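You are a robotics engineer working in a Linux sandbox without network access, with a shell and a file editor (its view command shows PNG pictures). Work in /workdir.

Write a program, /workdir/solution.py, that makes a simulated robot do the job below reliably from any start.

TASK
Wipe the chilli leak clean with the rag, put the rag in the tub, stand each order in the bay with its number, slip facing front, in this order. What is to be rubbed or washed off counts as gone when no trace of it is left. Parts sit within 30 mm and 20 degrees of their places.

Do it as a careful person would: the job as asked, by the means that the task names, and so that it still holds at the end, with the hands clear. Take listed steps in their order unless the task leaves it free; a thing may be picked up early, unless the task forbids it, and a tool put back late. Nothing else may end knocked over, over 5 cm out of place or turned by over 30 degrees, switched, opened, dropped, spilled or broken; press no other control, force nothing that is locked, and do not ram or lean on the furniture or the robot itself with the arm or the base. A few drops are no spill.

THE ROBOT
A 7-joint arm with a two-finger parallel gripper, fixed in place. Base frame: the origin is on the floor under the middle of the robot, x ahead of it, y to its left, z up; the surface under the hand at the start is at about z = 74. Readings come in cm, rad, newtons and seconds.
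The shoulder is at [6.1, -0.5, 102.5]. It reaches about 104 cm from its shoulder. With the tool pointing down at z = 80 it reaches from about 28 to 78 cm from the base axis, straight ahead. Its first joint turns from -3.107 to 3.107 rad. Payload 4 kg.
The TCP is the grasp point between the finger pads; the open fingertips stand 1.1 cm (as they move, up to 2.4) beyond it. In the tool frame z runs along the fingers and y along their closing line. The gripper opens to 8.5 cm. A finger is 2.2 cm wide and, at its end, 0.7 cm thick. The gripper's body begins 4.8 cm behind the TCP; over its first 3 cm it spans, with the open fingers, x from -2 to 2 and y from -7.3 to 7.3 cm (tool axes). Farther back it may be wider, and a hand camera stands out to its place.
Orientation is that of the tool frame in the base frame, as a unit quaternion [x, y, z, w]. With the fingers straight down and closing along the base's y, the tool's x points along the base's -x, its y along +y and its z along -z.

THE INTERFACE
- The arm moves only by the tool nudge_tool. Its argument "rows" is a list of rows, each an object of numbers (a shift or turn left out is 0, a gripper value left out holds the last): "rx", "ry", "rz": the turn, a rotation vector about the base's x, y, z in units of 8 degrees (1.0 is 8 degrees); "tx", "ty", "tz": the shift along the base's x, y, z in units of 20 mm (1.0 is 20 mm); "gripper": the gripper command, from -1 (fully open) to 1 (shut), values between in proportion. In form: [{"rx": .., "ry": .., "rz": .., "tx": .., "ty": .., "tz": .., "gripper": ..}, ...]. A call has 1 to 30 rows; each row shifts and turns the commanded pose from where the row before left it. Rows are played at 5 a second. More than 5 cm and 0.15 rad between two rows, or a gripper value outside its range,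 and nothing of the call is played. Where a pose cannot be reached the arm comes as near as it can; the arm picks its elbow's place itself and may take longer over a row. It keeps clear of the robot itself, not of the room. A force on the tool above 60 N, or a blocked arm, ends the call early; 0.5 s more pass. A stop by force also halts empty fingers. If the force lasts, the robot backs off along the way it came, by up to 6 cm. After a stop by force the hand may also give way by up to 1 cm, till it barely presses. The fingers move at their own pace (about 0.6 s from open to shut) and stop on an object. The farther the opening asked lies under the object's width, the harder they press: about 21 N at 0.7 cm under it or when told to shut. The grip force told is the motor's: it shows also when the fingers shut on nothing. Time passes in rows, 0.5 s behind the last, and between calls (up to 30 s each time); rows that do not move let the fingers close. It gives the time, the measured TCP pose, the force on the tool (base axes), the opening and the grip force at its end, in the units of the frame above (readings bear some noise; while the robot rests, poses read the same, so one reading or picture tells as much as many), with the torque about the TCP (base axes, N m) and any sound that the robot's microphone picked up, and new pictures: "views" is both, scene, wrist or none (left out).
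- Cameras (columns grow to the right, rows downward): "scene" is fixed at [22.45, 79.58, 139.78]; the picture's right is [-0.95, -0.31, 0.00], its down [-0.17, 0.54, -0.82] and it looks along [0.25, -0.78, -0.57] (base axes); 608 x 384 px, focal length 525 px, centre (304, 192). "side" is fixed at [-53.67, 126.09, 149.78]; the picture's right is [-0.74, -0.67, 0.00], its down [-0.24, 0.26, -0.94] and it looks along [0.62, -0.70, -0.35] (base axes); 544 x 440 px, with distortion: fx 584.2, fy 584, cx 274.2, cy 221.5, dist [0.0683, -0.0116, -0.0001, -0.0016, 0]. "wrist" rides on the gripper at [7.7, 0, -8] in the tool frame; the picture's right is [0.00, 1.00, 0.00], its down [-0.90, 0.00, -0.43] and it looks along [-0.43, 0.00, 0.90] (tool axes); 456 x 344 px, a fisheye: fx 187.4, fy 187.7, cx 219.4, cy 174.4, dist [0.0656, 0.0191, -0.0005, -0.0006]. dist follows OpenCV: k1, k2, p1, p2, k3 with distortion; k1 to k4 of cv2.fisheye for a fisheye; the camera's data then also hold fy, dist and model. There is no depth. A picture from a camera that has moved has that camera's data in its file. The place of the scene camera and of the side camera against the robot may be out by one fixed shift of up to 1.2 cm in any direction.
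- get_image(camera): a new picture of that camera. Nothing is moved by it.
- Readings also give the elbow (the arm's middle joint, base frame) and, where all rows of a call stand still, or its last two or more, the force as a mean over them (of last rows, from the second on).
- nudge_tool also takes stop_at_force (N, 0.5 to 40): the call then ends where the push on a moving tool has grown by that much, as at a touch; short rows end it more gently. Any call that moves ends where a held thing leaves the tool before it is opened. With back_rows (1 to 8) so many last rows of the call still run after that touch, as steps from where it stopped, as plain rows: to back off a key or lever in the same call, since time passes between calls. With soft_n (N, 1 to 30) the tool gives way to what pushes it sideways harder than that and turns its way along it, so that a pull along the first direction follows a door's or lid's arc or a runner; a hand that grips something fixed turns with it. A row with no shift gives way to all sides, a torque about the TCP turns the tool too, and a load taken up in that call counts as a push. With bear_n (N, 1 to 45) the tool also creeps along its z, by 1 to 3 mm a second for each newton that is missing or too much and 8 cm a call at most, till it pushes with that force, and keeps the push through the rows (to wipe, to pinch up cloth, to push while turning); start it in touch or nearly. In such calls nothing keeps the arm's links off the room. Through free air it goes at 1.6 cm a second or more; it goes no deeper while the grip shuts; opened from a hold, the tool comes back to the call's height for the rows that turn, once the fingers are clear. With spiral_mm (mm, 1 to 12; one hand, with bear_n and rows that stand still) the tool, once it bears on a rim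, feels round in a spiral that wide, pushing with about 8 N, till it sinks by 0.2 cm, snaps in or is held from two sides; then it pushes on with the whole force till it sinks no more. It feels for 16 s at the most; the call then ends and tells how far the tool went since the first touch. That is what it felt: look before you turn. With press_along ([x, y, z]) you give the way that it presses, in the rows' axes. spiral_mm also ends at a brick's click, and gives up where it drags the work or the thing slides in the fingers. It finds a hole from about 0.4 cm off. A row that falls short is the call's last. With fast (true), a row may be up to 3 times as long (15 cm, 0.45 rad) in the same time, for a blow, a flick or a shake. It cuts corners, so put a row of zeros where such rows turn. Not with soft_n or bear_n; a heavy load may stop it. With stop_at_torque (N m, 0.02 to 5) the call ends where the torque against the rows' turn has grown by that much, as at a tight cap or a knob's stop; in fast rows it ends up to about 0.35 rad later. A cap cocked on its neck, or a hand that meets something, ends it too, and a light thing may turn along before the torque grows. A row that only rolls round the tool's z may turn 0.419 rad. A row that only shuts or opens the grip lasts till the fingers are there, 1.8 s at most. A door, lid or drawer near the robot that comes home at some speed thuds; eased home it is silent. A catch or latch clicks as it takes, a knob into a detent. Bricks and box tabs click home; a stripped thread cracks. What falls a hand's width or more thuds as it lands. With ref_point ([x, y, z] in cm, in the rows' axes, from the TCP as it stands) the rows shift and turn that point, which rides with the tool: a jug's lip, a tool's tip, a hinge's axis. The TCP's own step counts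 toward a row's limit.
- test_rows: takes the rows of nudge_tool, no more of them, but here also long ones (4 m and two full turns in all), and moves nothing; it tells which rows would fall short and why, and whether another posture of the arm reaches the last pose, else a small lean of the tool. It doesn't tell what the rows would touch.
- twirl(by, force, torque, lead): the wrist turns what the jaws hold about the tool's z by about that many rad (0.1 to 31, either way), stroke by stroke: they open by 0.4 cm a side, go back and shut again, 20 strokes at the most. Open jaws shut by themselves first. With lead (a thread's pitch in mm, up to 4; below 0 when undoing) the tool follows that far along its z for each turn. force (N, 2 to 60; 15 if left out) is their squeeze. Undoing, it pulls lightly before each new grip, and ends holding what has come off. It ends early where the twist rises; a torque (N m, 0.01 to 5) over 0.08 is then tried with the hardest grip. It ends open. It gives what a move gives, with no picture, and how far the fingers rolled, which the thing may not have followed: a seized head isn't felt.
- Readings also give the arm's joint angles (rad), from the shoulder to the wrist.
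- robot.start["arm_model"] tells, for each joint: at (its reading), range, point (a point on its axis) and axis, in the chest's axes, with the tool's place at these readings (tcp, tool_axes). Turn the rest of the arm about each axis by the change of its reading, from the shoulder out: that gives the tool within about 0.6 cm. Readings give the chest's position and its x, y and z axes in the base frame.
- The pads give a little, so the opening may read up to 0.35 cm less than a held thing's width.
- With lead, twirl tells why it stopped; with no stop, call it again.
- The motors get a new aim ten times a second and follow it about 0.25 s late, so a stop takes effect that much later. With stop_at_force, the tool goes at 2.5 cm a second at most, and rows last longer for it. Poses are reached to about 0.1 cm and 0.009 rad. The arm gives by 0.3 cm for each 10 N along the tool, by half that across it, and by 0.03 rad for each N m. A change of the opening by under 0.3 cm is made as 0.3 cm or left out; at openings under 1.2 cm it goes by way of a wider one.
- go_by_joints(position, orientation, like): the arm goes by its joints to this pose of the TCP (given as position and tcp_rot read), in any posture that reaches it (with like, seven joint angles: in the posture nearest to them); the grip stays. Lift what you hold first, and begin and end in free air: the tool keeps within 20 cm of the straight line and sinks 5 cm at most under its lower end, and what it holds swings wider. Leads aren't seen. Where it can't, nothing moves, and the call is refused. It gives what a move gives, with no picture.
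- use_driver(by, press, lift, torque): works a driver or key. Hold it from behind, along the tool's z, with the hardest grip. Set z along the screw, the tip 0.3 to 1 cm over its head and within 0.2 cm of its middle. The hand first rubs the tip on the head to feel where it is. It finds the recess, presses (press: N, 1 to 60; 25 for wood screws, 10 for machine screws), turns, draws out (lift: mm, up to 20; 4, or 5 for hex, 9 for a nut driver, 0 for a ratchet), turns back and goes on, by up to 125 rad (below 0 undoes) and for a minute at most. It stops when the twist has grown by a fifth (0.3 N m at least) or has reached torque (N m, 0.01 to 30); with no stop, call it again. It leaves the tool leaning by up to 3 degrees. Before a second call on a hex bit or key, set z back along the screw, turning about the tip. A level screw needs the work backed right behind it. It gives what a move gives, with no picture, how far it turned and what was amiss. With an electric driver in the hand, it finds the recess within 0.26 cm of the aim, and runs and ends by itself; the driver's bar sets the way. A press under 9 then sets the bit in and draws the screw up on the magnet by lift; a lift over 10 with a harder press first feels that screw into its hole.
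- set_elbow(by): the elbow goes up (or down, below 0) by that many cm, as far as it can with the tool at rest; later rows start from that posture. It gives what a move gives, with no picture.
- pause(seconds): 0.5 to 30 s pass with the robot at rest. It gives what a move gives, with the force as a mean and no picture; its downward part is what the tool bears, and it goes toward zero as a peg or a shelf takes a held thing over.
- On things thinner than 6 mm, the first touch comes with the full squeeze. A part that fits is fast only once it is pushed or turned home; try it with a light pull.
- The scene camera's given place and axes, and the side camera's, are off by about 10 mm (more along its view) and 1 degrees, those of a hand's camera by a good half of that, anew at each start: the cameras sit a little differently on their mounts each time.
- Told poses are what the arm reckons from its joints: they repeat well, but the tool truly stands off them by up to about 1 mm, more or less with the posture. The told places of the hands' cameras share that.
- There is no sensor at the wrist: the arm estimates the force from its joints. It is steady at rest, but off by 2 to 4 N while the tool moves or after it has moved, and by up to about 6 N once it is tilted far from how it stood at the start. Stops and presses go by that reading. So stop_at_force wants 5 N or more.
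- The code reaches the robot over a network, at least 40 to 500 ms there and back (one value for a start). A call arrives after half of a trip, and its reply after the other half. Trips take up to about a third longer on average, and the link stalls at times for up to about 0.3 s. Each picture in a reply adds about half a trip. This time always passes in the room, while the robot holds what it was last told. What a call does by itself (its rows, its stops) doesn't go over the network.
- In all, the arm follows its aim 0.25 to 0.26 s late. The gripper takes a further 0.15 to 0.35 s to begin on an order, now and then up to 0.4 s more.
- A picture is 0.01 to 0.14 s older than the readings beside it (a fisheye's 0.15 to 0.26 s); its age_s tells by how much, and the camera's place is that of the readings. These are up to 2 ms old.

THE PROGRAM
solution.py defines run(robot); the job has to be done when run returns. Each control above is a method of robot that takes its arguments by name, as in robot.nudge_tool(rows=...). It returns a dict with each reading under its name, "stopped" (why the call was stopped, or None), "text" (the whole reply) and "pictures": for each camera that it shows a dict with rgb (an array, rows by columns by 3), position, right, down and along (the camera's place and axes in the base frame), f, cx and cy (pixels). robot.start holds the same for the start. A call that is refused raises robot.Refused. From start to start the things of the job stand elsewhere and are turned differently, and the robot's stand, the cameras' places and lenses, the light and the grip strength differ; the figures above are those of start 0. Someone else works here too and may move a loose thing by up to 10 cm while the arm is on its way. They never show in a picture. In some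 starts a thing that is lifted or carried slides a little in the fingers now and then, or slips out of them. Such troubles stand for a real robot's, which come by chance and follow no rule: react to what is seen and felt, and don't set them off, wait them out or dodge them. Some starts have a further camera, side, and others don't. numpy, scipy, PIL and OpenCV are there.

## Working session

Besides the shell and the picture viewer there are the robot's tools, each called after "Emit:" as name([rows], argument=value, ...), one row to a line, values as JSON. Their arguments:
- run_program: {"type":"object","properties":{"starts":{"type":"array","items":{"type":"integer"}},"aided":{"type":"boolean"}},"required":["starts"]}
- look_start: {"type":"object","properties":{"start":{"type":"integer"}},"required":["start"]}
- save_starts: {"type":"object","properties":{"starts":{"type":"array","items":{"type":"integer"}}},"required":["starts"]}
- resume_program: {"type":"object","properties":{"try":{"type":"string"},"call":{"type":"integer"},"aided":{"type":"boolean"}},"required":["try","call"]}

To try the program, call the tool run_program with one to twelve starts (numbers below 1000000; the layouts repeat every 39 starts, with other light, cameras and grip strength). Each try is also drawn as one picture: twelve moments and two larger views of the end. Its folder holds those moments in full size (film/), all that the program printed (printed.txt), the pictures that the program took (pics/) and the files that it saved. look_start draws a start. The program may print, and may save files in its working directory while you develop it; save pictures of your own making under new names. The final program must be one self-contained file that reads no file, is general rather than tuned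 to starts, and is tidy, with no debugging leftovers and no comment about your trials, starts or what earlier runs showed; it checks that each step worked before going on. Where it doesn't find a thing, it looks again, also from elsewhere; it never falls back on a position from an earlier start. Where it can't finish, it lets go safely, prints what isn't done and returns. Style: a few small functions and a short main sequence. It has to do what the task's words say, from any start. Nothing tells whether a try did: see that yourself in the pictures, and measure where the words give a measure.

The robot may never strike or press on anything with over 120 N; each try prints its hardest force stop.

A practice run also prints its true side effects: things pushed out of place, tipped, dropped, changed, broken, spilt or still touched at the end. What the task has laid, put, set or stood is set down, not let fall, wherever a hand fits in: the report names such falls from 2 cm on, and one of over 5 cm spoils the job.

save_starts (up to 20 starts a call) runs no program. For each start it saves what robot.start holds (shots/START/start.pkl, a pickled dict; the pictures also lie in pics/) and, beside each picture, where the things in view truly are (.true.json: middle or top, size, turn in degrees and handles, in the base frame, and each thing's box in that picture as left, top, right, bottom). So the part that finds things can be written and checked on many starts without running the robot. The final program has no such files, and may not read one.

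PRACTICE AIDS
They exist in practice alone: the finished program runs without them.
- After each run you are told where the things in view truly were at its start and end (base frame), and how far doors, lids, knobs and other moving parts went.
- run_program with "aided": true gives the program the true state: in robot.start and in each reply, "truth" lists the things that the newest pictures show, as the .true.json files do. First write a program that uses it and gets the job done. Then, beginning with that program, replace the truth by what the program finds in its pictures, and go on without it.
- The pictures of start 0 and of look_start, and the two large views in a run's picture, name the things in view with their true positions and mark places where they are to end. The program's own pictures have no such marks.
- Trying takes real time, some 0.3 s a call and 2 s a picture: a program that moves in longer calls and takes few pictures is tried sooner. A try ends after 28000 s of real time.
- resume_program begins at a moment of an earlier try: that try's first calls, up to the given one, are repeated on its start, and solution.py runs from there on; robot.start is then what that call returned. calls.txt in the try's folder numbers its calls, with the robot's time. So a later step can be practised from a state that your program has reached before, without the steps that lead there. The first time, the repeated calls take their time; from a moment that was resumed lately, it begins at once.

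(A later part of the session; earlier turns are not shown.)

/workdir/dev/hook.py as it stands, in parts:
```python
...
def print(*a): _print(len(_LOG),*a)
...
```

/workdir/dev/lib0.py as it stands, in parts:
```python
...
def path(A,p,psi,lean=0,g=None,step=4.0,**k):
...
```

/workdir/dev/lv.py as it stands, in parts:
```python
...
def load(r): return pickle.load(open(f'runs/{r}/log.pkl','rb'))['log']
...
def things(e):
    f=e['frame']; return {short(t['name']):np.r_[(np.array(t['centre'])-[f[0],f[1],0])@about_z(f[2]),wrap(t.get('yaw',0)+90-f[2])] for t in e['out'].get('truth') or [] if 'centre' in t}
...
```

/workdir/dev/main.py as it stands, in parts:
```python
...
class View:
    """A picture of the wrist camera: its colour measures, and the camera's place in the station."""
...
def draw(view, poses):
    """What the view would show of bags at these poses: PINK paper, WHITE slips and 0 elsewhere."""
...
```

```bash
cd /workdir; sed -n '421,$p' dev/main.py
```

```text
        """Play the rows, and tell why they were stopped, if they were."""
        for i in range(0, len(rows), 30):
            self.state = self.robot.nudge_tool(rows=rows[i:i + 30], **options)
            if self.state['stopped']:
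                return self.state['stopped']

    def axes_at(self, pose):
        """The tool's axes at a hand pose, tipped outward as far as the arm would else be overstretched."""
        axes, out = tool_axes(*pose[3:]), pose[:3] - self.from_base(SHOULDER)
        far, hinge = np.linalg.norm(out), np.cross(axes[:, 2], out)
        allowed = np.arccos(np.clip((far ** 2 + WRIST ** 2 - STRETCH ** 2) / (2 * WRIST * far), -1, 1))
        tip = max(np.arccos(axes[:, 2] @ out / far) - allowed, 0)
        return Rotation.from_rotvec(tip * hinge / np.linalg.norm(hinge)).as_matrix() @ axes

    def rows(self, poses, step):
        rows, last, axes, to_base = [], self.pose, self.axes, about_z(self.frame[2])
        for goal in poses:
            count = 1 + int(max(np.linalg.norm((goal - last)[:3]) / step, np.linalg.norm((goal - last)[3:]) / 7))
            for pose in np.linspace(last, goal, count + 1)[1:]:
                turn = Rotation.from_matrix(self.axes_at(pose) @ axes.T).as_rotvec(degrees=True)
                parts = 1 + int(np.linalg.norm(turn) / 8)
                values = np.r_[to_base @ (pose - last)[:3] / 2, to_base @ turn / 8] / parts
                rows += [dict(zip(('tx', 'ty', 'tz', 'rx', 'ry', 'rz'), values.tolist()))] * parts
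                last, axes = pose, self.axes_at(pose)
        return rows

    def move(self, *poses, step=4.5):
        """Go through these hand poses, and check that the last is reached."""
        stopped = self.play(self.rows(poses, step) + [{}])
        if stopped or np.linalg.norm(self.pose[:3] - poses[-1][:3]) > 1.5:
            raise Upset(stopped or 'the arm fell short')

    def at_height(self, z):
        return np.r_[self.pose[:2], z, self.pose[3:]]

    def travel(self, pose, height=HOVER_Z):
        """Go to a hand pose by way of a height that clears the bags."""
        self.move(self.at_height(max(self.pose[2], height)), np.r_[pose[:2], max(pose[2], height), pose[3:]], pose)

    def feel(self, pose, force):
        """Go slowly to a hand pose or till the hand meets something; tell whether it did."""
        return bool(self.play(self.rows([pose], 0.5), stop_at_force=force))

    def lower(self, z, force):
        return self.feel(self.at_height(z), force)

    def grip(self, command):
        self.play([{'gripper': command}, {}])

    def unwind(self, place):
        """Go by the joints to a place in free air, with the elbow up and the wrist well within its range."""
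        out = self.bearing(place) + self.frame[2]
        roll = np.clip(np.degrees(self.state['joint angles'][6]), -100, 100)
        self.state = self.robot.go_by_joints(
            position=(about_z(self.frame[2]) @ place + [*self.frame[:2], 0]).tolist(),
            orientation=Rotation.from_matrix(tool_axes(out + roll, 0)).as_quat().tolist(),
            like=np.radians([out, 17, 0, 86, 0, 80, roll]).tolist())

    def look(self):
        return View(self.robot.get_image(camera='wrist')['pictures']['wrist'], self.frame, self.mount)

    def look_at(self, target, eye):
        """A view of the target from the eye point, or from as near to it as the arm gets."""
        options = lattice(np.linspace(0, 0.6, 7), np.arange(-180, 181, 15), np.arange(0, 41, 5)).reshape(-1, 3)
        eyes = eye + options[:, :1] * (np.array([-12, 0, EYE_Z]) - eye)
        axes = tool_axes(options[:, 1], options[:, 2])
        poses = np.column_stack([eyes - axes @ CAMERA, options[:, 1:]])
        x, y, z = np.einsum('ni,nij->jn', target - eyes, axes)
        aim = np.hypot(np.degrees(np.arctan2(y, np.hypot(x, z))) / 2, np.degrees(np.arctan2(x, z)) + 12)
        cost = aim + 3 * np.linalg.norm(eyes - eye, axis=1) + 0.06 * abs(poses[:, 3] - self.pose[3]) + 0.05 * poses[:, 4]
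        clear = (poses[:, 2] > HOVER_Z - 0.5) & (poses[:, 0] < 5) & (poses[:, 0] - WRIST * axes[:, 0, 2] < 5)
        self.travel(poses[np.where(clear & self.reaches(poses, steepest=90), cost, np.inf).argmin()])
        return self.look()


# ---------------------------------------------------------------- what stands where

class Station:
    """What the robot knows of the station. The bags and their bays are listed by rising number."""

    def __init__(self, arm):
        self.arm = arm
        self.bags, self.bays, self.rag, self.tub = [], None, None, None
        self.stain = np.zeros((0, 2))

    def locate(self):
        arm = self.arm
        views = [View(arm.state['pictures']['wrist'], arm.frame, arm.mount)]
        out = arm.bearing(arm.pose)
        arm.move(np.r_[about_z(out)[:2, 0] * 38 + SHOULDER[:2], 114, arm.pose[3:]])
        for bearing in (0, -45, 45, None):
            views.append(arm.look())
            match, frame = rough_frame(views)
            if match > 0.2:
                arm.frame = np.array(frame)
                return
            if bearing is not None:
                arm.unwind(about_z(bearing) @ [38, 0, 114] + [SHOULDER[0], 0, 0])
        raise Upset('the station was not found')

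    def look_over(self):
        """Views of the whole station, from the front and from above the shelf."""
        arm = self.arm
        arm.travel(arm.at_height(max(arm.pose[2], EYE_Z - 4)))
        arm.unwind(np.array([-14, 0, EYE_Z]))
        side = np.sign(arm.pose[3]) or 1
        views = [arm.look()]
        views += [arm.look_at([-8, side * y, 82], np.array([-24, side * y, EYE_Z])) for y in (-18, 0, 18)]
        views += [arm.look_at([-6, side * y, 80], np.array([0, side * y, EYE_Z])) for y in (26, 9, -9, -26)]
        return views

    def survey(self):
        arm = self.arm
        views = self.look_over()
        arm.frame, arm.mount = calibrate(views, arm.frame)
        bags = find_bags(views)
        if len(bags) < len(BAY_Y):
            raise Upset(f'only {len(bags)} bags were seen standing')
        readings = [read_slip(views, bag) for bag in bags]
        for i, bag in enumerate(bags):
            if not readings[i].any():
                eye = np.minimum(on_bag(bag, np.array([-12, 2, 0])), 8 * np.array([1, 5, 0])) + [0, 0, EYE_Z]
                readings[i] = read_slip([arm.look_at(on_bag(bag, NUMBER[0]), eye)], bag)
        self.bags = [bags[i] for i in optimize.linear_sum_assignment(np.transpose(readings), maximize=True)[1]]
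        self.bays = read_bays(views) if self.bays is None else self.bays
        self.rag, self.tub, self.stain = find_rag(views, bags), find_tub(views, bags), find_stain(views, bags)
        if self.rag is None or self.tub is None:
            raise Upset('the rag or the tub was not seen')

    def others(self, i):
        return self.bags[:i] + self.bags[i + 1:]

    def check(self, view):
        """Make sure that the bags in this view stand where they are thought to."""
        for i, bag in enumerate(self.bags):
            score, pixels = agreement([view], bag, self.others(i))
            if pixels > 800 and score < 0.3:
                raise Upset(f'order {FIRST_NUMBER + i} is not where it was')

    def refit(self, i, view):
        """Check a bag closely against the view from above it."""
        self.check(view)
        off = fit_bag([view], self.bags[i], self.others(i))[0] - self.bags[i]
        if np.hypot(*off[:2]) > 1.2 or abs(off[2]) > 10:
            raise Upset(f'order {FIRST_NUMBER + i} has shifted')

    def goal(self, i):
        return np.array([0, self.bays[i], 0])

    def in_bay(self, i):
        off = self.bags[i] - self.goal(i)
        return np.hypot(*off[:2]) < 1.5 and abs(wrap(off[2])) < 10

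    def rag_in_tub(self):
        return gap((*self.rag[:3], 0, 0), self.tub) < -3.5


# ---------------------------------------------------------------- moving bags

def hover(pose):
    """The hand drawn back along its fingers to a height that clears the bags."""
    along = tool_axes(*pose[3:])[:, 2]
    return np.r_[pose[:3] + along * (HOVER_Z - pose[2]) / along[2], pose[3:]]


def choose_grip(arm, start, goal):
    """Hand poses that take a bag by its fold at start and stand it at goal; None if one grip cannot."""
    for lean in (0, 10, 20, 30):
        grips = [np.array([arm.hand(x, y, ground(x) + GRIP_HEIGHT, yaw + side, lean) for x, y, yaw in (start, goal)])
                 for side in (90, -90)]
        for ends in sorted(grips, key=lambda ends: abs(ends[:, 3] - arm.bearing(ends)).max()):
            if arm.reaches(ends).all():
                return ends


def cheapest_path(cost, start, goal):
    """Cells of the cheapest way through a grid; along the last axis it only goes forward."""
    index = np.arange(cost.size).reshape(cost.shape)
    padded = np.pad(index, 1, constant_values=-1)
    links = []
    for shift in itertools.product((-1, 0, 1), (-1, 0, 1), (0, 1)):
        beside = np.roll(padded, np.negative(shift), (0, 1, 2))[1:-1, 1:-1, 1:-1]
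        a, b = index[beside >= 0], beside[beside >= 0]
        links.append((np.linalg.norm(shift) * (cost.flat[a] + cost.flat[b]), a, b))
    weights, a, b = map(np.concatenate, zip(*links))
    before = sparse.csgraph.dijkstra(sparse.csr_matrix((weights, (a, b))), indices=index[start], return_predecessors=True)[1]
    path = [index[goal]]
    while path[-1] != index[start]:
        path.append(before[path[-1]])
    return np.unravel_index(path[::-1], cost.shape)


def plan_carry(station, i, take, leave):
    """Hand poses that carry a bag round the others, low and over level ground wherever that can be."""
    xs, ys = np.arange(FRONT + 3.5, 4), np.arange(-SIDE + 4, SIDE - 3)
    yaws = np.linspace(take[3], leave[3], 2 + int(abs(leave[3] - take[3]) / 7))
    hands = lattice(xs, ys, yaws)[..., [0, 1, 0, 2, 0]]
    box = (hands[..., 0], hands[..., 1], hands[..., 3] + 90, DEEP, WIDE)
    room = clearance(box, [RAIL, *map(footprint, station.others(i))])
    over_table = clearance(box, [SHELF, station.tub, station.rag])
    over_shelf = (hands[..., 0] > BRINK + 3) & (abs(hands[..., 1]) < SHELF[4] - 3)
    hands[..., 2] = np.interp(over_table, [0.5, 3], [SHELF_Z, TABLE_Z]) + GRIP_HEIGHT + CARRY_GAP
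    hands[..., 4] = take[4]
    cost = 1 + 2 * ((over_table < 0.5) & ~over_shelf) + 2 * (2.5 - room).clip(0) ** 3 + 50 * ~station.arm.reaches(hands, 100, STRETCH + 2)
    start, goal = ((abs(xs - end[0]).argmin(), abs(ys - end[1]).argmin(), k) for end, k in ((take, 0), (leave, -1)))
    cells = cheapest_path(cost, start, goal)
    if room[cells].min() < min(0.5, room[start] - 0.2, room[goal] - 0.2):
        return None
    path = ndimage.gaussian_filter1d(hands[cells], 1, axis=0, mode='nearest')
    path[:, 2] = np.maximum(path[:, 2], hands[cells][:, 2])
    return [np.r_[take[:2], path[0, 2], take[3:]], *path[2:-2:2], np.r_[leave[:2], path[-1, 2], leave[3:]]]


def carry_bag(station, i, goal):
    """Take a bag by its fold and stand it at the goal. False if it cannot be brought there as things stand."""
    arm = station.arm
    ends = choose_grip(arm, station.bags[i], goal)
    path = None if ends is None else plan_carry(station, i, *ends)
    if path is None:
        return False
    take, leave = ends
    arm.grip(AJAR)
    arm.travel(hover(take))
    station.refit(i, arm.look())
    if arm.feel(take, force=8):
        raise Upset(f'the fingers met something above order {FIRST_NUMBER + i}')
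    arm.grip(SHUT)
    if not arm.holding or arm.state['grip_width'] > 1.5:
        raise Upset(f'order {FIRST_NUMBER + i} was not gripped by its fold')
    arm.move(path[0], step=1)
    arm.move(*path[1:], step=3)
    if not arm.holding:
        raise Upset(f'order {FIRST_NUMBER + i} slipped')
    arm.lower(leave[2] - 0.4, force=5)
    arm.grip(AJAR)
    arm.move(hover(leave), step=2)
    station.bags[i] = np.array(goal, float)
    station.refit(i, arm.look())
    return True


def park_bag(station, i, keep_free=()):
    """Stand a bag on a free spot of the table, from which one grip can bring it to its bay."""
    arm = station.arm
    spots = lattice(np.arange(-25, -14), np.arange(-SIDE + 6, SIDE - 5.5, 0.5), (0, 90, -90, 180)).reshape(-1, 3)
    room = clearance(footprint(spots), [SHELF, station.tub, station.rag, *keep_free, *map(footprint, station.others(i))])
    cost = 10 * (2 - room).clip(0) + 0.6 * spots[:, 0] + 0.3 * abs(spots[:, 1] - station.tub[1]) + abs(spots[:, 2]) / 10
    spots = spots[[k for k in np.argsort(cost) if room[k] > 1.2]]
    handy = (spot for spot in spots if all(choose_grip(arm, spot, end) is not None for end in (station.bags[i], station.goal(i))))
    if not any(carry_bag(station, i, spot) for spot in itertools.islice(handy, 0, 100, 10)):
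        raise Upset(f'there is no room to stand order {FIRST_NUMBER + i} aside')


# ---------------------------------------------------------------- the rag

def hand_over(arm, box):
    """The hand above a box's middle, closing across it, with its camera away from the table's middle."""
    return arm.hand(box[0], box[1], RAG_Z, box[2] + 90 * np.sign(box[1] * np.cos(np.radians(box[2])) + 1e-6))


def hand_room(pose, stroke=(0, 0)):
    """The box that the lowered hand needs with the rag, while it goes so far to each side in x and y."""
    x, y, _ = pose[:3] + about_z(pose[3]) @ [2, 0, 0]
    return x, y, pose[3], 8.5 + stroke[1], 7.5 + stroke[0]


def wiping_area(station):
    """The hand above the middle of the stain, and how far the stain reaches to each side of it."""
    low, high = station.stain.min(0), station.stain.max(0)
    x, y = (low + high) / 2
    return station.arm.hand(x, y, RAG_Z, -90 if y > -3 else 90), (high - low) / 2


def look_at_shelf(station, y):
    """Views down on the shelf round y, past whatever the fingers hold."""
    arm, views = station.arm, []
    side = -1 if arm.pose[3] < 0 else 1
    for x, back in ((-4, 9), (0, 13)):
        arm.travel(arm.hand(x, y - side * back, RAG_Z, side * 90), RAG_Z)
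        views.append(arm.look())
    return views


def make_room(station):
    """Stand aside each bag that covers the leak or is in the way of the work with the rag."""
    arm = station.arm
    for _ in range(2 * len(station.bags)):
        needed = [hand_room(hand_over(arm, station.rag)), hand_room(hand_over(arm, station.tub))]
        needed.append(hand_room(*wiping_area(station)) if len(station.stain) else SHELF)
        in_way = [i for i, bag in enumerate(station.bags) if clearance(footprint(bag), needed) < 0]
        if not in_way:
            return
        i = min(in_way, key=lambda i: abs(station.bags[i][1] - needed[-1][1]))
        was = station.bags[i]
        park_bag(station, i, needed)
        if gap(footprint(was), (*needed[-1][:3], 4, 4)) < 0 or not len(station.stain):
            station.stain = np.vstack([station.stain, find_stain(look_at_shelf(station, was[1]), station.bags)])
    raise Upset('no room could be made for wiping')


def take_rag(station):
    arm = station.arm
    above = hand_over(arm, station.rag)
    arm.grip(OPEN)
    view = arm.look_at([*station.rag[:2], SHELF_Z], np.array([*station.rag[:2], EYE_Z]))
    station.check(view)
    seen = find_rag([view], station.bags)
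    if seen is None or np.hypot(*np.subtract(seen[:2], station.rag[:2])) > 2:
        raise Upset('the rag is not where it was')
    arm.travel(above)
    arm.move(arm.at_height(ground(above[0]) + 9))
    arm.lower(ground(above[0]), force=6)
    arm.play([{'gripper': float(g)} for g in np.r_[[OPEN] * 3, np.linspace(OPEN, SHUT, 8), [SHUT] * 3]], bear_n=12)
    arm.move(arm.at_height(arm.pose[2] + 6), step=1)
    arm.move(arm.at_height(RAG_Z), step=3)
    if not arm.holding:
        raise Upset('the rag was not gripped')


def rub(station):
    """Rub the rag to and fro over the stain, line by line."""
    arm = station.arm
    above, reach = wiping_area(station)
    xs = np.linspace(-1, 1, 2 + int(reach[0] / 1.5)) * max(reach[0] - 1.5, 0.5) + above[0]
    ends = above[1] + np.array([1, -1, 1]) * max(reach[1] - 1, 3)
    arm.travel(above, RAG_Z)
    arm.move(arm.at_height(SHELF_Z + 9), step=3)
    if not arm.lower(SHELF_Z + 2.5, force=6) or not arm.holding:
        raise Upset('the rag did not meet the shelf')
    strokes = [np.r_[x, y, arm.pose[2], above[3:]] for x in np.clip(xs, BRINK + 1.5, 0.8) for y in ends]
    stopped = arm.play([{}] * 3 + arm.rows(strokes + [np.r_[above[:2], strokes[0][2:]]], 1.5), bear_n=10)
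    arm.move(arm.at_height(arm.pose[2] + 4), step=1)
    arm.move(arm.at_height(RAG_Z), step=3)
    if stopped or not arm.holding:
        raise Upset(stopped or 'the rag slipped')


# ---------------------------------------------------------------- the job

def wipe_leak(station):
    make_room(station)
    if not len(station.stain):
        return
    take_rag(station)
    for _ in range(5):
        middle = wiping_area(station)[0][1]
        rub(station)
        station.stain = find_stain(look_at_shelf(station, middle), station.bags)
        if not len(station.stain):
            return
    raise Upset('a trace of the leak is left')


def stow_rag(station):
    arm = station.arm
    if not arm.holding:
        if station.rag_in_tub():
            return
        take_rag(station)
    arm.travel(hand_over(arm, station.tub), RAG_Z)
    arm.move(arm.at_height(TABLE_Z + 11), step=3)
    arm.lower(TABLE_Z + 3.5, force=5)
    arm.grip(OPEN)
    arm.move(arm.at_height(RAG_Z), step=3)
    view = arm.look_at([*station.tub[:2], SHELF_Z], np.array([*station.tub[:2], EYE_Z]))
    station.rag = find_rag([view], station.bags) or station.rag
    if not station.rag_in_tub():
        raise Upset('the rag is not in the tub')


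def sort_bags(station):
    for _ in range(4 * len(station.bags)):
        astray = sorted((i for i in range(len(station.bags)) if not station.in_bay(i)), key=lambda i: -ground(station.bags[i][0]))
        if not astray:
            station.survey()
            if all(map(station.in_bay, range(len(station.bags)))):
                return
            continue
        ready = [i for i in astray if clearance(footprint(station.goal(i)), map(footprint, station.others(i))) > 1]
        if not any(carry_bag(station, i, station.goal(i)) for i in ready):
            park_bag(station, (ready or astray)[0])
    raise Upset('the orders do not come to stand in their bays')


def let_go(arm):
    """Set down whatever is held, open the hand and lift it clear."""
    if arm.holding:
        arm.lower(TABLE_Z + 3.5, force=5)
    arm.grip(AJAR)
    arm.play(arm.rows([arm.at_height(max(arm.pose[2], RAG_Z))], 2))


def attempt(step, station, tries=8):
    """Do a step; after each upset, let go, look the station over and take the step up again."""
    for n in range(tries):
        try:
            if n or not station.bags:
                station.survey()
            return step(station)
        except Upset as upset:
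            print(f'{step.__name__}: {upset}')
            let_go(station.arm)
    raise Upset(f'{step.__name__} failed {tries} times')


def run(robot):
    station = Station(Arm(robot))
    to_do = {'wiping the leak': wipe_leak, 'putting the rag in the tub': stow_rag, 'standing the orders in their bays': sort_bags}
    try:
        station.locate()
        for name, step in list(to_do.items()):
            attempt(step, station)
            del to_do[name]
    except (Upset, robot.Refused) as trouble:
        let_go(station.arm)
        print(f'Not done: {", ".join(to_do)} ({trouble})')
```

```bash
cd /workdir; cat dev/hook.py; cat dev/lv.py; cat dev/mock.py
```

```text
# ================= dev hook
import pickle as _pk, traceback as _tb, sys as _sys, time as _time
_LOG=[]; _ST=[]
class _Proxy:
    def __init__(s,r): s.r=r; s.start=r.start; s.Refused=r.Refused
    def __getattr__(s,n):
        f=getattr(s.r,n)
        def g(**k):
            o=f(**k); st=_ST[0] if _ST else None
            fr=_sys._getframe(1); names=[]
            while fr and len(names)<6: names.append(fr.f_code.co_name); fr=fr.f_back
            _LOG.append(dict(call=n,args=k,out=dict(o),by=names,frame=st.arm.frame.copy(),mount=st.arm.mount.copy(),bags=[b.copy() for b in st.bags],rag=st.rag,tub=st.tub,stain=st.stain.copy()))
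            return o
        return g
_init=Station.__init__
def _i(self,arm): _init(self,arm); _ST.append(self)
Station.__init__=_i
_print=print
def print(*a): _print(len(_LOG),*a)
_run=run
def run(robot):
    t=_time.process_time()
    try: _run(_Proxy(robot))
    except Exception: _print(_tb.format_exc()[-700:])
    _pk.dump(dict(start=dict(robot.start),log=_LOG),open('log.pkl','wb'))
    _print('calls',len(_LOG),'t',_LOG[-1]['out'].get('time'),'cpu',round(_time.process_time()-t))
import sys,pickle; sys.path.insert(0,'dev')
from main import *
np.set_printoptions(precision=1,suppress=True,linewidth=220)
def load(r): return pickle.load(open(f'runs/{r}/log.pkl','rb'))['log']
def short(n): return {'order eleven bag':'11','order twelve bag':'12','order thirteen bag':'13','order fourteen bag':'14','order fifteen bag':'15','chilli leak':'leak'}.get(n,n)
def pose(e):
    a=Arm.__new__(Arm); a.frame=e['frame']; a.state=e['out']; return a.pose
def things(e):
    f=e['frame']; return {short(t['name']):np.r_[(np.array(t['centre'])-[f[0],f[1],0])@about_z(f[2]),wrap(t.get('yaw',0)+90-f[2])] for t in e['out'].get('truth') or [] if 'centre' in t}
if __name__=='__main__':
    L=load(sys.argv[1]); a,b=int(sys.argv[2]),int(sys.argv[3]); last={}
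    for i,e in enumerate(L):
        o=e['out']; ch=''
        for t in o.get('truth') or []:
            if 'centre' in t:
                v=np.r_[t['centre'],t.get('yaw',0)/5]
                if t['name'] in last and abs(v-last[t['name']]).max()>.35: ch+=' %s%s'%(short(t['name']),things(e)[short(t['name'])])
                if t['name'] not in last or abs(v-last[t['name']]).max()>.35: last[t['name']]=v
        if a<=i<=b:
            by='<'.join(n for n in e['by'] if n not in('play','<listcomp>','<genexpr>','attempt','run','g'))[:34]
            if 'position' in o: print(i,by,len(e['args'].get('rows',[])),pose(e),'q',' '.join('%.1f'%q for q in o['joint angles']),'w',o['grip_width'],'F',np.round(o['contact_force']).astype(int),(o['stopped'] or '')[8:45],ch)
            elif ch: print(i,'pic',ch)
import sys,time,pickle; sys.path.insert(0,'dev')
import main; from main import *; from data import truth
np.set_printoptions(precision=1,suppress=True,linewidth=200)
class Fake:
    class Refused(Exception): pass
    def __init__(s,n,rng=None):
        s.start=pickle.load(open(f'shots/{n}/start.pkl','rb')); s.p=np.array(s.start['position']); s.R=Rotation.from_quat(s.start['tcp_rot']); s.w=8.5; s.f=0; s.t=0; s.q=s.start['joint angles']
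        o,h,b=truth(n); s.frame=np.array([o[0],o[1],h]); s.bags=[np.array(b[k]) for k in range(11,16)]
        s.rag=(-19.3,21.5,0,6,6.2); s.tub=(-19.4,-22,180,7.6,11.5); s.stain=plane(np.arange(-5,2.6),np.arange(-4,6.5),0).reshape(-1,3)[:,:2]
    def out(s,stopped=None): return dict(position=s.p.copy(),tcp_rot=s.R.as_quat(),grip_width=s.w,finger_force=s.f,stopped=stopped,**{'joint angles':s.q})
    def nudge_tool(s,rows,**o):
        assert 0<len(rows)<=30
        for r in rows:
            d=np.array([r.get(k,0) for k in('tx','ty','tz')])*2; a=np.array([r.get(k,0) for k in('rx','ry','rz')])*8
            assert np.linalg.norm(d)<5 and np.linalg.norm(a)<8.55,(d,a)
            s.p=s.p+d; s.R=Rotation.from_rotvec(a,degrees=True)*s.R; s.t+=max(.2,np.linalg.norm(d)/2.5*('stop_at_force' in o))
            if 'gripper' in r: s.w,s.f=(0.8,20) if r['gripper']>.9 else (4.25*(1-r['gripper']),0)
            if 'stop_at_force' in o and s.f and s.p[2]<82.5: return s.out('force')
        s.t+=.6
        return s.out()
    def go_by_joints(s,position,orientation,like): s.p=np.array(position); s.R=Rotation.from_quat(orientation); s.q=like; return s.out()
F=None; MOVES=[]
def visible(st): return F.stain[clearance((F.stain[:,0],F.stain[:,1],0,0,0),map(footprint,st))>1.5] if len(F.stain) else F.stain
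def locate(s): s.arm.frame=F.frame
def survey(s):
    s.look_over(); s.bags=list(s.bags or F.bags); s.bays=BAY_Y; s.rag,s.tub,s.stain=F.rag,F.tub,visible(s.bags)
Station.locate=locate; Station.survey=survey; Station.check=lambda s,v:None; Station.refit=lambda s,i,v:None
main.find_stain=lambda v,b:visible(b); main.find_rag=lambda v,b:F.rag
def look(a): F.looks+=1
Arm.look=look
_rub=main.rub
def rub(s): _rub(s); F.stain=F.stain[:0]; F.rag=(*F.tub[:3],4,6)
main.rub=rub
_carry=main.carry_bag; _plan=main.plan_carry
def plan(st,i,a,b):
    p=_plan(st,i,a,b)
    if p is None: MOVES.append('X'); return
    p=np.array(p); room=clearance((p[:,0],p[:,1],p[:,3]+90,DEEP,WIDE),[RAIL,*map(footprint,st.others(i))]); F.paths.append((p,list(st.bags),i))
    MOVES.append('%d>(%.0f,%.1f) %.0f>%.0f l%.0f r%.1f%s'%(11+i,*b[:2],a[3],b[3],a[4],room.min(),'' if st.arm.reaches(p,100,74).all() else ' !!')); return list(p)
main.plan_carry=plan
def go(n,edit=None):
    global F
    F=Fake(n); F.looks=0; F.paths=[]; MOVES.clear()
    if edit: edit(F)
    main.run(F); return F
if __name__=='__main__':
    for n in map(int,sys.argv[1:]) if sys.argv[1:] else range(39):
        t=time.time(); go(n); print(n,len(MOVES),'t%.0f'%F.t,'|'.join(MOVES) if sys.argv[1:] or len(MOVES)!=8 or '!!' in ''.join(MOVES) else min(m.split(' r')[1] for m in MOVES),F.looks,round(time.time()-t))
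```

View /workdir/start0/pics/000_scene.png

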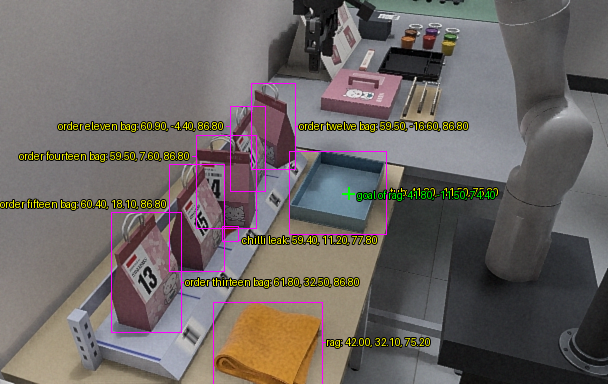

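```bash
cd /workdir; python3 dev/lv.py 009_start5 66 100; ls runs/009_start5; cat runs/009_start5/printed.txt; cat dev/data.py
```

```text
66 move<carry_bag<park_bag<make_room 19 [-16.9   7.5  90.9  90.   -0. ] q -2.1 -0.4 -2.2 2.0 -0.4 0.9 1.7 w 0.72 F [ 2 -2 -1]   11[-17.    7.3  84.3   0.2]
67 feel<lower<carry_bag<park_bag 4 [-17.    7.5  89.6  90.   -0.2] q -2.1 -0.5 -2.2 2.0 -0.5 0.9 1.8 w 0.72 F [ 2 -2  0] in row 4: the force on the tool chang  11[-17.    7.3  83.1   0.2]
68 grip<carry_bag<park_bag<make_room 2 [-17.    7.5  89.6  90.   -0.2] q -2.1 -0.5 -2.2 2.0 -0.5 0.9 1.8 w 5.11 F [ 2 -2  1]  
69 move<carry_bag<park_bag<make_room 7 [-17.    7.4 101.   90.   -0.1] q -2.0 -0.3 -2.1 1.8 -0.3 1.2 1.6 w 5.11 F [1 0 0]  
71 grip<take_rag<wipe_leak 2 [-17.    7.4 101.   90.   -0.1] q -2.0 -0.3 -2.1 1.8 -0.3 1.2 1.6 w 8.51 F [1 0 0]  
72 move<travel<look_at<take_rag<wipe_ 5 [-18.5  15.3 102.8  90.1  10.1] q -1.9 -0.2 -2.1 1.8 -0.4 1.2 1.5 w 8.51 F [ 0 -1  0]  
74 move<travel<take_rag<wipe_leak 16 [-18.5  21.4 104.1 180.1  -0.1] q -2.0 -0.3 -2.5 1.6 -0.2 1.3 2.7 w 8.51 F [0 0 1]  
75 move<take_rag<wipe_leak 6 [-18.5  21.4  83.  180.1  -0.2] q -2.1 -0.6 -2.6 1.9 -0.4 0.7 2.9 w 8.51 F [0 0 0]  
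76 feel<lower<take_rag<wipe_leak 18 [-18.5  21.5  76.6 180.1  -0.2] q -2.2 -0.7 -2.7 2.0 -0.5 0.6 3.0 w 8.51 F [ 0 -2  4] in row 15: the force on the tool chan 
77 take_rag<wipe_leak 14 [-18.3  21.6  77.6 179.7  -0.6] q -2.2 -0.7 -2.7 2.0 -0.5 0.6 3.0 w 1.99 F [ 1 -2 12]   rag[-18.7  21.8  75.9  90.2]
78 move<take_rag<wipe_leak 8 [-18.6  21.4  83.1 179.9   0.1] q -2.1 -0.6 -2.6 1.9 -0.4 0.8 2.9 w 1.96 F [ 1 -1 -1]   rag[-19.   21.6  81.   90.2]
79 move<take_rag<wipe_leak 8 [-18.5  21.4 104.1 179.8  -0.1] q -2.0 -0.3 -2.5 1.6 -0.2 1.3 2.7 w 1.96 F [-1  0 -1]   rag[-19.   21.6 102.   90.2]
80 move<travel<rub<wipe_leak 30 [ -5.7   6.6 104.  -20.7  -0.1] q -2.2 -0.7 -1.7 1.4 -0.7 1.6 0.0 w 1.84 F [-1 -1  0]   rag[ -5.1   6.4 101.6  90.2]
81 move<travel<rub<wipe_leak 12 [ -1.3   1.6 104.  -89.7   0. ] q -2.4 -0.9 -1.5 1.3 -0.9 1.8 -1.0 w 1.84 F [ 1 -1  0]   rag[ -1.4   1.  101.6  90.2]
82 move<rub<wipe_leak 7 [ -1.3   1.6  86.6 -89.7   0. ] q -2.3 -1.1 -1.6 1.6 -1.1 1.5 -0.8 w 1.84 F [ 1 -1  1]   rag[-1.4  1.  84.2 90.2]
83 feel<lower<rub<wipe_leak 13 [ -1.3   1.6  82.1 -89.9  -0.1] q -2.4 -1.2 -1.7 1.6 -1.2 1.4 -0.8 w 1.84 F [ 1 -1  3] in row 12: the force on the tool chan  rag[-1.5  1.  80.  90.2]
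84 rub<wipe_leak 30 [ -0.8   2.3  81.7 -90.3  -0.3] q -2.4 -1.2 -1.7 1.6 -1.2 1.4 -0.8 w 1.84 F [ 1  3 10]   rag[-1.1  1.6 79.6 90.2]
85 rub<wipe_leak 22 [ -1.4   1.6  81.7 -90.2  -0.2] q -2.4 -1.2 -1.7 1.6 -1.2 1.4 -0.8 w 1.81 F [ 2  3 10]   rag[-1.6  1.  79.6 90.2]
86 move<rub<wipe_leak 6 [ -1.5   1.4  85.2 -90.2   0.1] q -2.3 -1.1 -1.7 1.6 -1.1 1.5 -0.8 w 1.84 F [1 0 0]   rag[-1.7  0.9 82.9 90.2]
87 move<rub<wipe_leak 8 [ -1.6   1.4 104.  -90.    0.2] q -2.4 -0.9 -1.5 1.3 -0.9 1.8 -1.0 w 1.84 F [1 0 0]   rag[ -1.8   0.8 101.7  90.2]
88 move<travel<look_at_shelf<wipe_lea 6 [ -3.9  10.6 104.  -89.8  -0.2] q -2.2 -0.9 -1.5 1.3 -0.9 1.8 -1.1 w 1.84 F [ 1 -2  0]   rag[ -4.1  10.  101.6  90.2]
90 move<travel<look_at_shelf<wipe_lea 5 [ -0.   14.5 104.  -90.    0.1] q -2.3 -0.9 -1.6 1.1 -1.0 1.8 -1.3 w 1.84 F [1 0 0]   rag[ -0.2  13.9 101.6  90.2]
92 move<travel<rub<wipe_leak 5 [ -4.7  19.4 104.  -90.    0.1] q -2.1 -0.9 -1.6 1.2 -1.0 1.8 -1.4 w 1.84 F [2 0 1]   rag[ -4.9  18.9 101.7  90.2]
93 move<rub<wipe_leak 7 [ -4.7  19.4  86.7 -90.   -0.2] q -2.0 -1.1 -1.7 1.5 -1.1 1.5 -1.2 w 1.84 F [ 1 -1  1]   rag[-4.9 18.9 84.3 90.2] 13[ 1.  23.7 86.8 15.2]
94 feel<lower<rub<wipe_leak 13 [ -4.7  19.4  82.7 -90.2   0.2] q -2.0 -1.2 -1.7 1.5 -1.2 1.5 -1.2 w 1.84 F [-1  0  3] in row 10: the force on the tool chan  rag[-4.9 18.9 80.4 90.2] 13[ 1.6 24.  86.8 14.2]
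95 rub<wipe_leak 30 [ -4.3  17.8  81.7 -90.2   0.3] q -2.1 -1.2 -1.7 1.6 -1.2 1.4 -1.2 w 1.81 F [ 0 -5  9]   rag[-4.6 17.1 79.6 90.2] 13[ 2.2 24.3 86.8  6.2]
96 rub<wipe_leak 30 [  -5.    24.2   82.7 -102.6    0.6] q -1.9 -1.2 -1.7 1.5 -1.2 1.5 -1.5 w 1.84 F [ -3 -10   5] in row 8: the force on the tool passe  rag[-5.3 23.6 80.4 90.2] 13[  2.   28.1  86.8 -12.8]
97 move<rub<wipe_leak 6 [  -5.1   24.5   86.5 -100.7    1.6] q -2.0 -1.2 -1.7 1.4 -1.1 1.6 -1.6 w 1.81 F [1 0 1]   rag[-5.4 24.  84.1 90.2] 13[ 2.6 26.2 86.8 -0.8]
98 move<rub<wipe_leak 7 [  -5.    24.5  104.1 -100.6    1.5] q -2.1 -1.0 -1.6 1.0 -1.0 1.9 -1.7 w 1.81 F [1 0 1]   rag[ -5.4  23.9 101.7  90.2]
99 feel<lower<let_go 30 [  -5.1   24.5   89.3 -100.6    1.5] q -2.0 -1.1 -1.6 1.3 -1.1 1.6 -1.6 w 1.81 F [ 1 -1  0]   rag[-5.4 24.  86.9 90.2]
100 feel<lower<let_go 24 [  -5.    24.6   82.  -100.7    1.4] q -2.0 -1.2 -1.7 1.4 -1.2 1.5 -1.5 w 1.81 F [0 0 3] in row 17: the force on the tool chan  rag[-5.4 24.  79.8 90.2]
calls.txt
film
film.png
log.pkl
pics
printed.txt
solution.py
30 wipe_leak: order 13 is not where it was
99 wipe_leak: stopped in row 8: the force on the tool passed its limit at 60 N (the readings are from after the stop); the commanded pose is now the measured one
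122 wipe_leak: the arm fell short
125 wipe_leak: the arm fell short
128 wipe_leak: the arm fell short
149 wipe_leak: the arm fell short
152 wipe_leak: the arm fell short
155 wipe_leak: the arm fell short
159 Not done: wiping the leak, putting the rag in the tub, standing the orders in their bays (wipe_leak failed 8 times)
calls 159 t 300.9 cpu 12
import pickle,json,numpy as np,glob,re
from scipy.spatial.transform import Rotation
def Rz(a): return Rotation.from_euler('z',a,degrees=True).as_matrix()
NUM={'eleven':11,'twelve':12,'thirteen':13,'fourteen':14,'fifteen':15}
def truth(s):
    s%=39; T={}
    for c in ('scene','wrist','side'):
        for t in json.load(open(f'/workdir/shots/{s}/pics/000_{c}.true.json'))['things']:
            if 'centre' in t: T[t['name']]=t
    L=T['chilli leak']; h=L['yaw']+90; o=np.array(L['centre'])+Rz(h)@[1.6,-1.2,0]; o[2]=0
    bags={}
    for n,t in T.items():
        if 'order' in n:
            p=(np.array(t['centre'])-o)@Rz(h); bags[NUM[n.split()[1]]]=(p[0],p[1],(t['yaw']+90-h+180)%360-180)
    return o,h,bags
```

```bash
cd /workdir; cat > /tmp/a.py <<'E'
import sys; sys.path.insert(0,'dev')
from lv import *
from PIL import Image
L=load('009_start5')
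ims=[]
for i in range(len(L)):
    if L[i]['call']=='get_image' and 20<i<93: print(i,L[i]['by'][:4],len(L[i]['stain']), [k for k in things(L[i])])
for i in (89,91):
    e=L[i]; p=e['out']['pictures']['wrist']; v=View(p,e['frame'],e['mount'])
    im=p['rgb'].copy(); 
    ims.append(im)
    print([t for t in e['out']['truth'] if 'leak' in t['name']])
    m=((v.redness>0.1)&(v.warmth>-0.1)); im2=im.copy(); im2[m]=(0,255,0); d=draw(v,e['bags']); im2[cv2.Canny(d*100,10,20)>0]=(0,0,255); ims.append(im2)
print(L[92]['stain'])
Image.fromarray(np.vstack([np.hstack(ims[:2]),np.hstack(ims[2:])])).resize((1368,1032)).save('/tmp/o.png')
E
python3 /tmp/a.py
```

```text
21 ['look', 'carry_bag', '<genexpr>', 'park_bag'] 4 ['rag', 'leak', '11', '12', '13', '14', '15', 'tub']
29 ['look', 'carry_bag', '<genexpr>', 'park_bag'] 4 ['rag', 'leak', '11', '12', '13', '14', '15', 'tub']
34 ['look', 'look_over', 'survey', 'attempt'] 4 ['rag', 'leak', '11', '12', '13', '14', '15', 'tub']
36 ['look', 'look_at', 'look_over', 'survey'] 4 ['rag', 'leak', '11', '12', '13', '14', '15', 'tub']
38 ['look', 'look_at', 'look_over', 'survey'] 4 ['rag', 'leak', '11', '12', '13', '14', '15', 'tub']
40 ['look', 'look_at', 'look_over', 'survey'] 4 ['rag', 'leak', '11', '12', '13', '14', '15']
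42 ['look', 'look_at', 'look_over', 'survey'] 4 ['rag', 'leak', '11', '12', '13', '14', '15']
44 ['look', 'look_at', 'look_over', 'survey'] 4 ['rag', 'leak', '11', '12', '13', '14', '15', 'tub']
46 ['look', 'look_at', 'look_over', 'survey'] 4 ['rag', 'leak', '11', '12', '13', '14', '15', 'tub']
48 ['look', 'look_at', 'look_over', 'survey'] 4 ['rag', 'leak', '11', '12', '13', '14', '15', 'tub']
51 ['look', 'carry_bag', '<genexpr>', 'park_bag'] 859 ['rag', 'leak', '11', '12', '13', '14', '15']
59 ['look', 'carry_bag', '<genexpr>', 'park_bag'] 859 ['rag', 'leak', '11', '12', '13', '14', '15', 'tub']
62 ['look', 'carry_bag', '<genexpr>', 'park_bag'] 859 ['rag', 'leak', '11', '12', '13', '14', '15', 'tub']
70 ['look', 'carry_bag', '<genexpr>', 'park_bag'] 859 ['rag', 'leak', '11', '12', '13', '14', '15', 'tub']
73 ['look', 'look_at', 'take_rag', 'wipe_leak'] 859 ['rag', 'leak', '11', '12', '13', '14', '15']
89 ['look', 'look_at_shelf', 'wipe_leak', 'attempt'] 859 ['rag', 'leak', '11', '12', '13', '14', '15']
91 ['look', 'look_at_shelf', 'wipe_leak', 'attempt'] 859 ['rag', 'leak', '11', '12', '13', '14', '15']
[{'name': 'chilli leak', 'centre': [54.4, 6.2, 77.8], 'size': [11.5, 8.5, 0.1], 'yaw': -90.0, 'tilt': 0, 'foot_top_z': [77.7, 77.8]}]
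[{'name': 'chilli leak', 'centre': [54.4, 6.2, 77.8], 'size': [11.5, 8.5, 0.1], 'yaw': -90.0, 'tilt': 0, 'foot_top_z': [77.7, 77.8]}]
[[-6.   8.2]
 [-6.   8.4]
 [-6.  12.8]
 [-6.  13. ]
 [-6.  13.2]
 [-6.  13.4]
 [-6.  30.6]
 [-6.  30.8]
 [-5.8  8.2]
 [-5.8  8.4]
 [-5.8  8.6]
 [-5.8 12.8]
 [-5.8 13. ]
 [-5.8 13.2]
 [-5.8 13.4]
 [-5.8 30.6]
 [-5.8 30.8]
 [-5.6  8.2]
 [-5.6  8.4]
 [-5.6  8.6]
 [-5.6 13. ]
 [-5.6 13.2]
 [-5.6 13.4]
 [-5.6 13.6]
 [-5.4  8.2]
 [-5.4  8.4]
 [-5.4  8.6]
 [-5.4 12.8]
 [-5.4 13. ]
 [-5.4 13.2]
 [-5.4 13.4]
 [-5.4 13.6]
 [-5.2 11.8]
 [-5.2 12. ]
 [-5.2 12.8]
 [-5.2 13. ]
 [-5.2 13.2]
 [-5.2 13.4]
 [-5.2 13.6]
 [-5.  11.8]
 [-5.  12. ]
 [-5.  13. ]
 [-5.  13.2]
 [-5.  13.4]
 [-5.  13.6]
 [-4.8 13. ]
 [-4.8 13.2]
 [-4.8 13.4]
 [-4.8 13.6]
 [-4.6 12.8]
 [-4.6 13. ]
 [-4.6 13.2]
 [-4.6 13.4]
 [-4.6 13.6]
 [-4.4 12.8]
 [-4.4 13. ]
 [-4.4 13.2]
 [-4.4 13.4]
 [-4.4 13.6]
 [-4.2 12.8]
 [-4.2 13. ]
 [-4.2 13.2]
 [-4.2 13.4]
 [-4.  12.6]
 [-4.  12.8]
 [-4.  13. ]
 [-4.  13.2]
 [-4.  13.4]
 [-3.8 12.6]
 [-3.8 12.8]
 [-3.8 13. ]
 [-3.8 13.2]
 [-3.8 13.4]
 [-3.6 12.8]
 [-3.6 13. ]
 [-3.6 13.2]
 [-3.6 13.4]
 [-3.4 12.8]
 [-3.4 13. ]
 [-3.4 13.2]]
```

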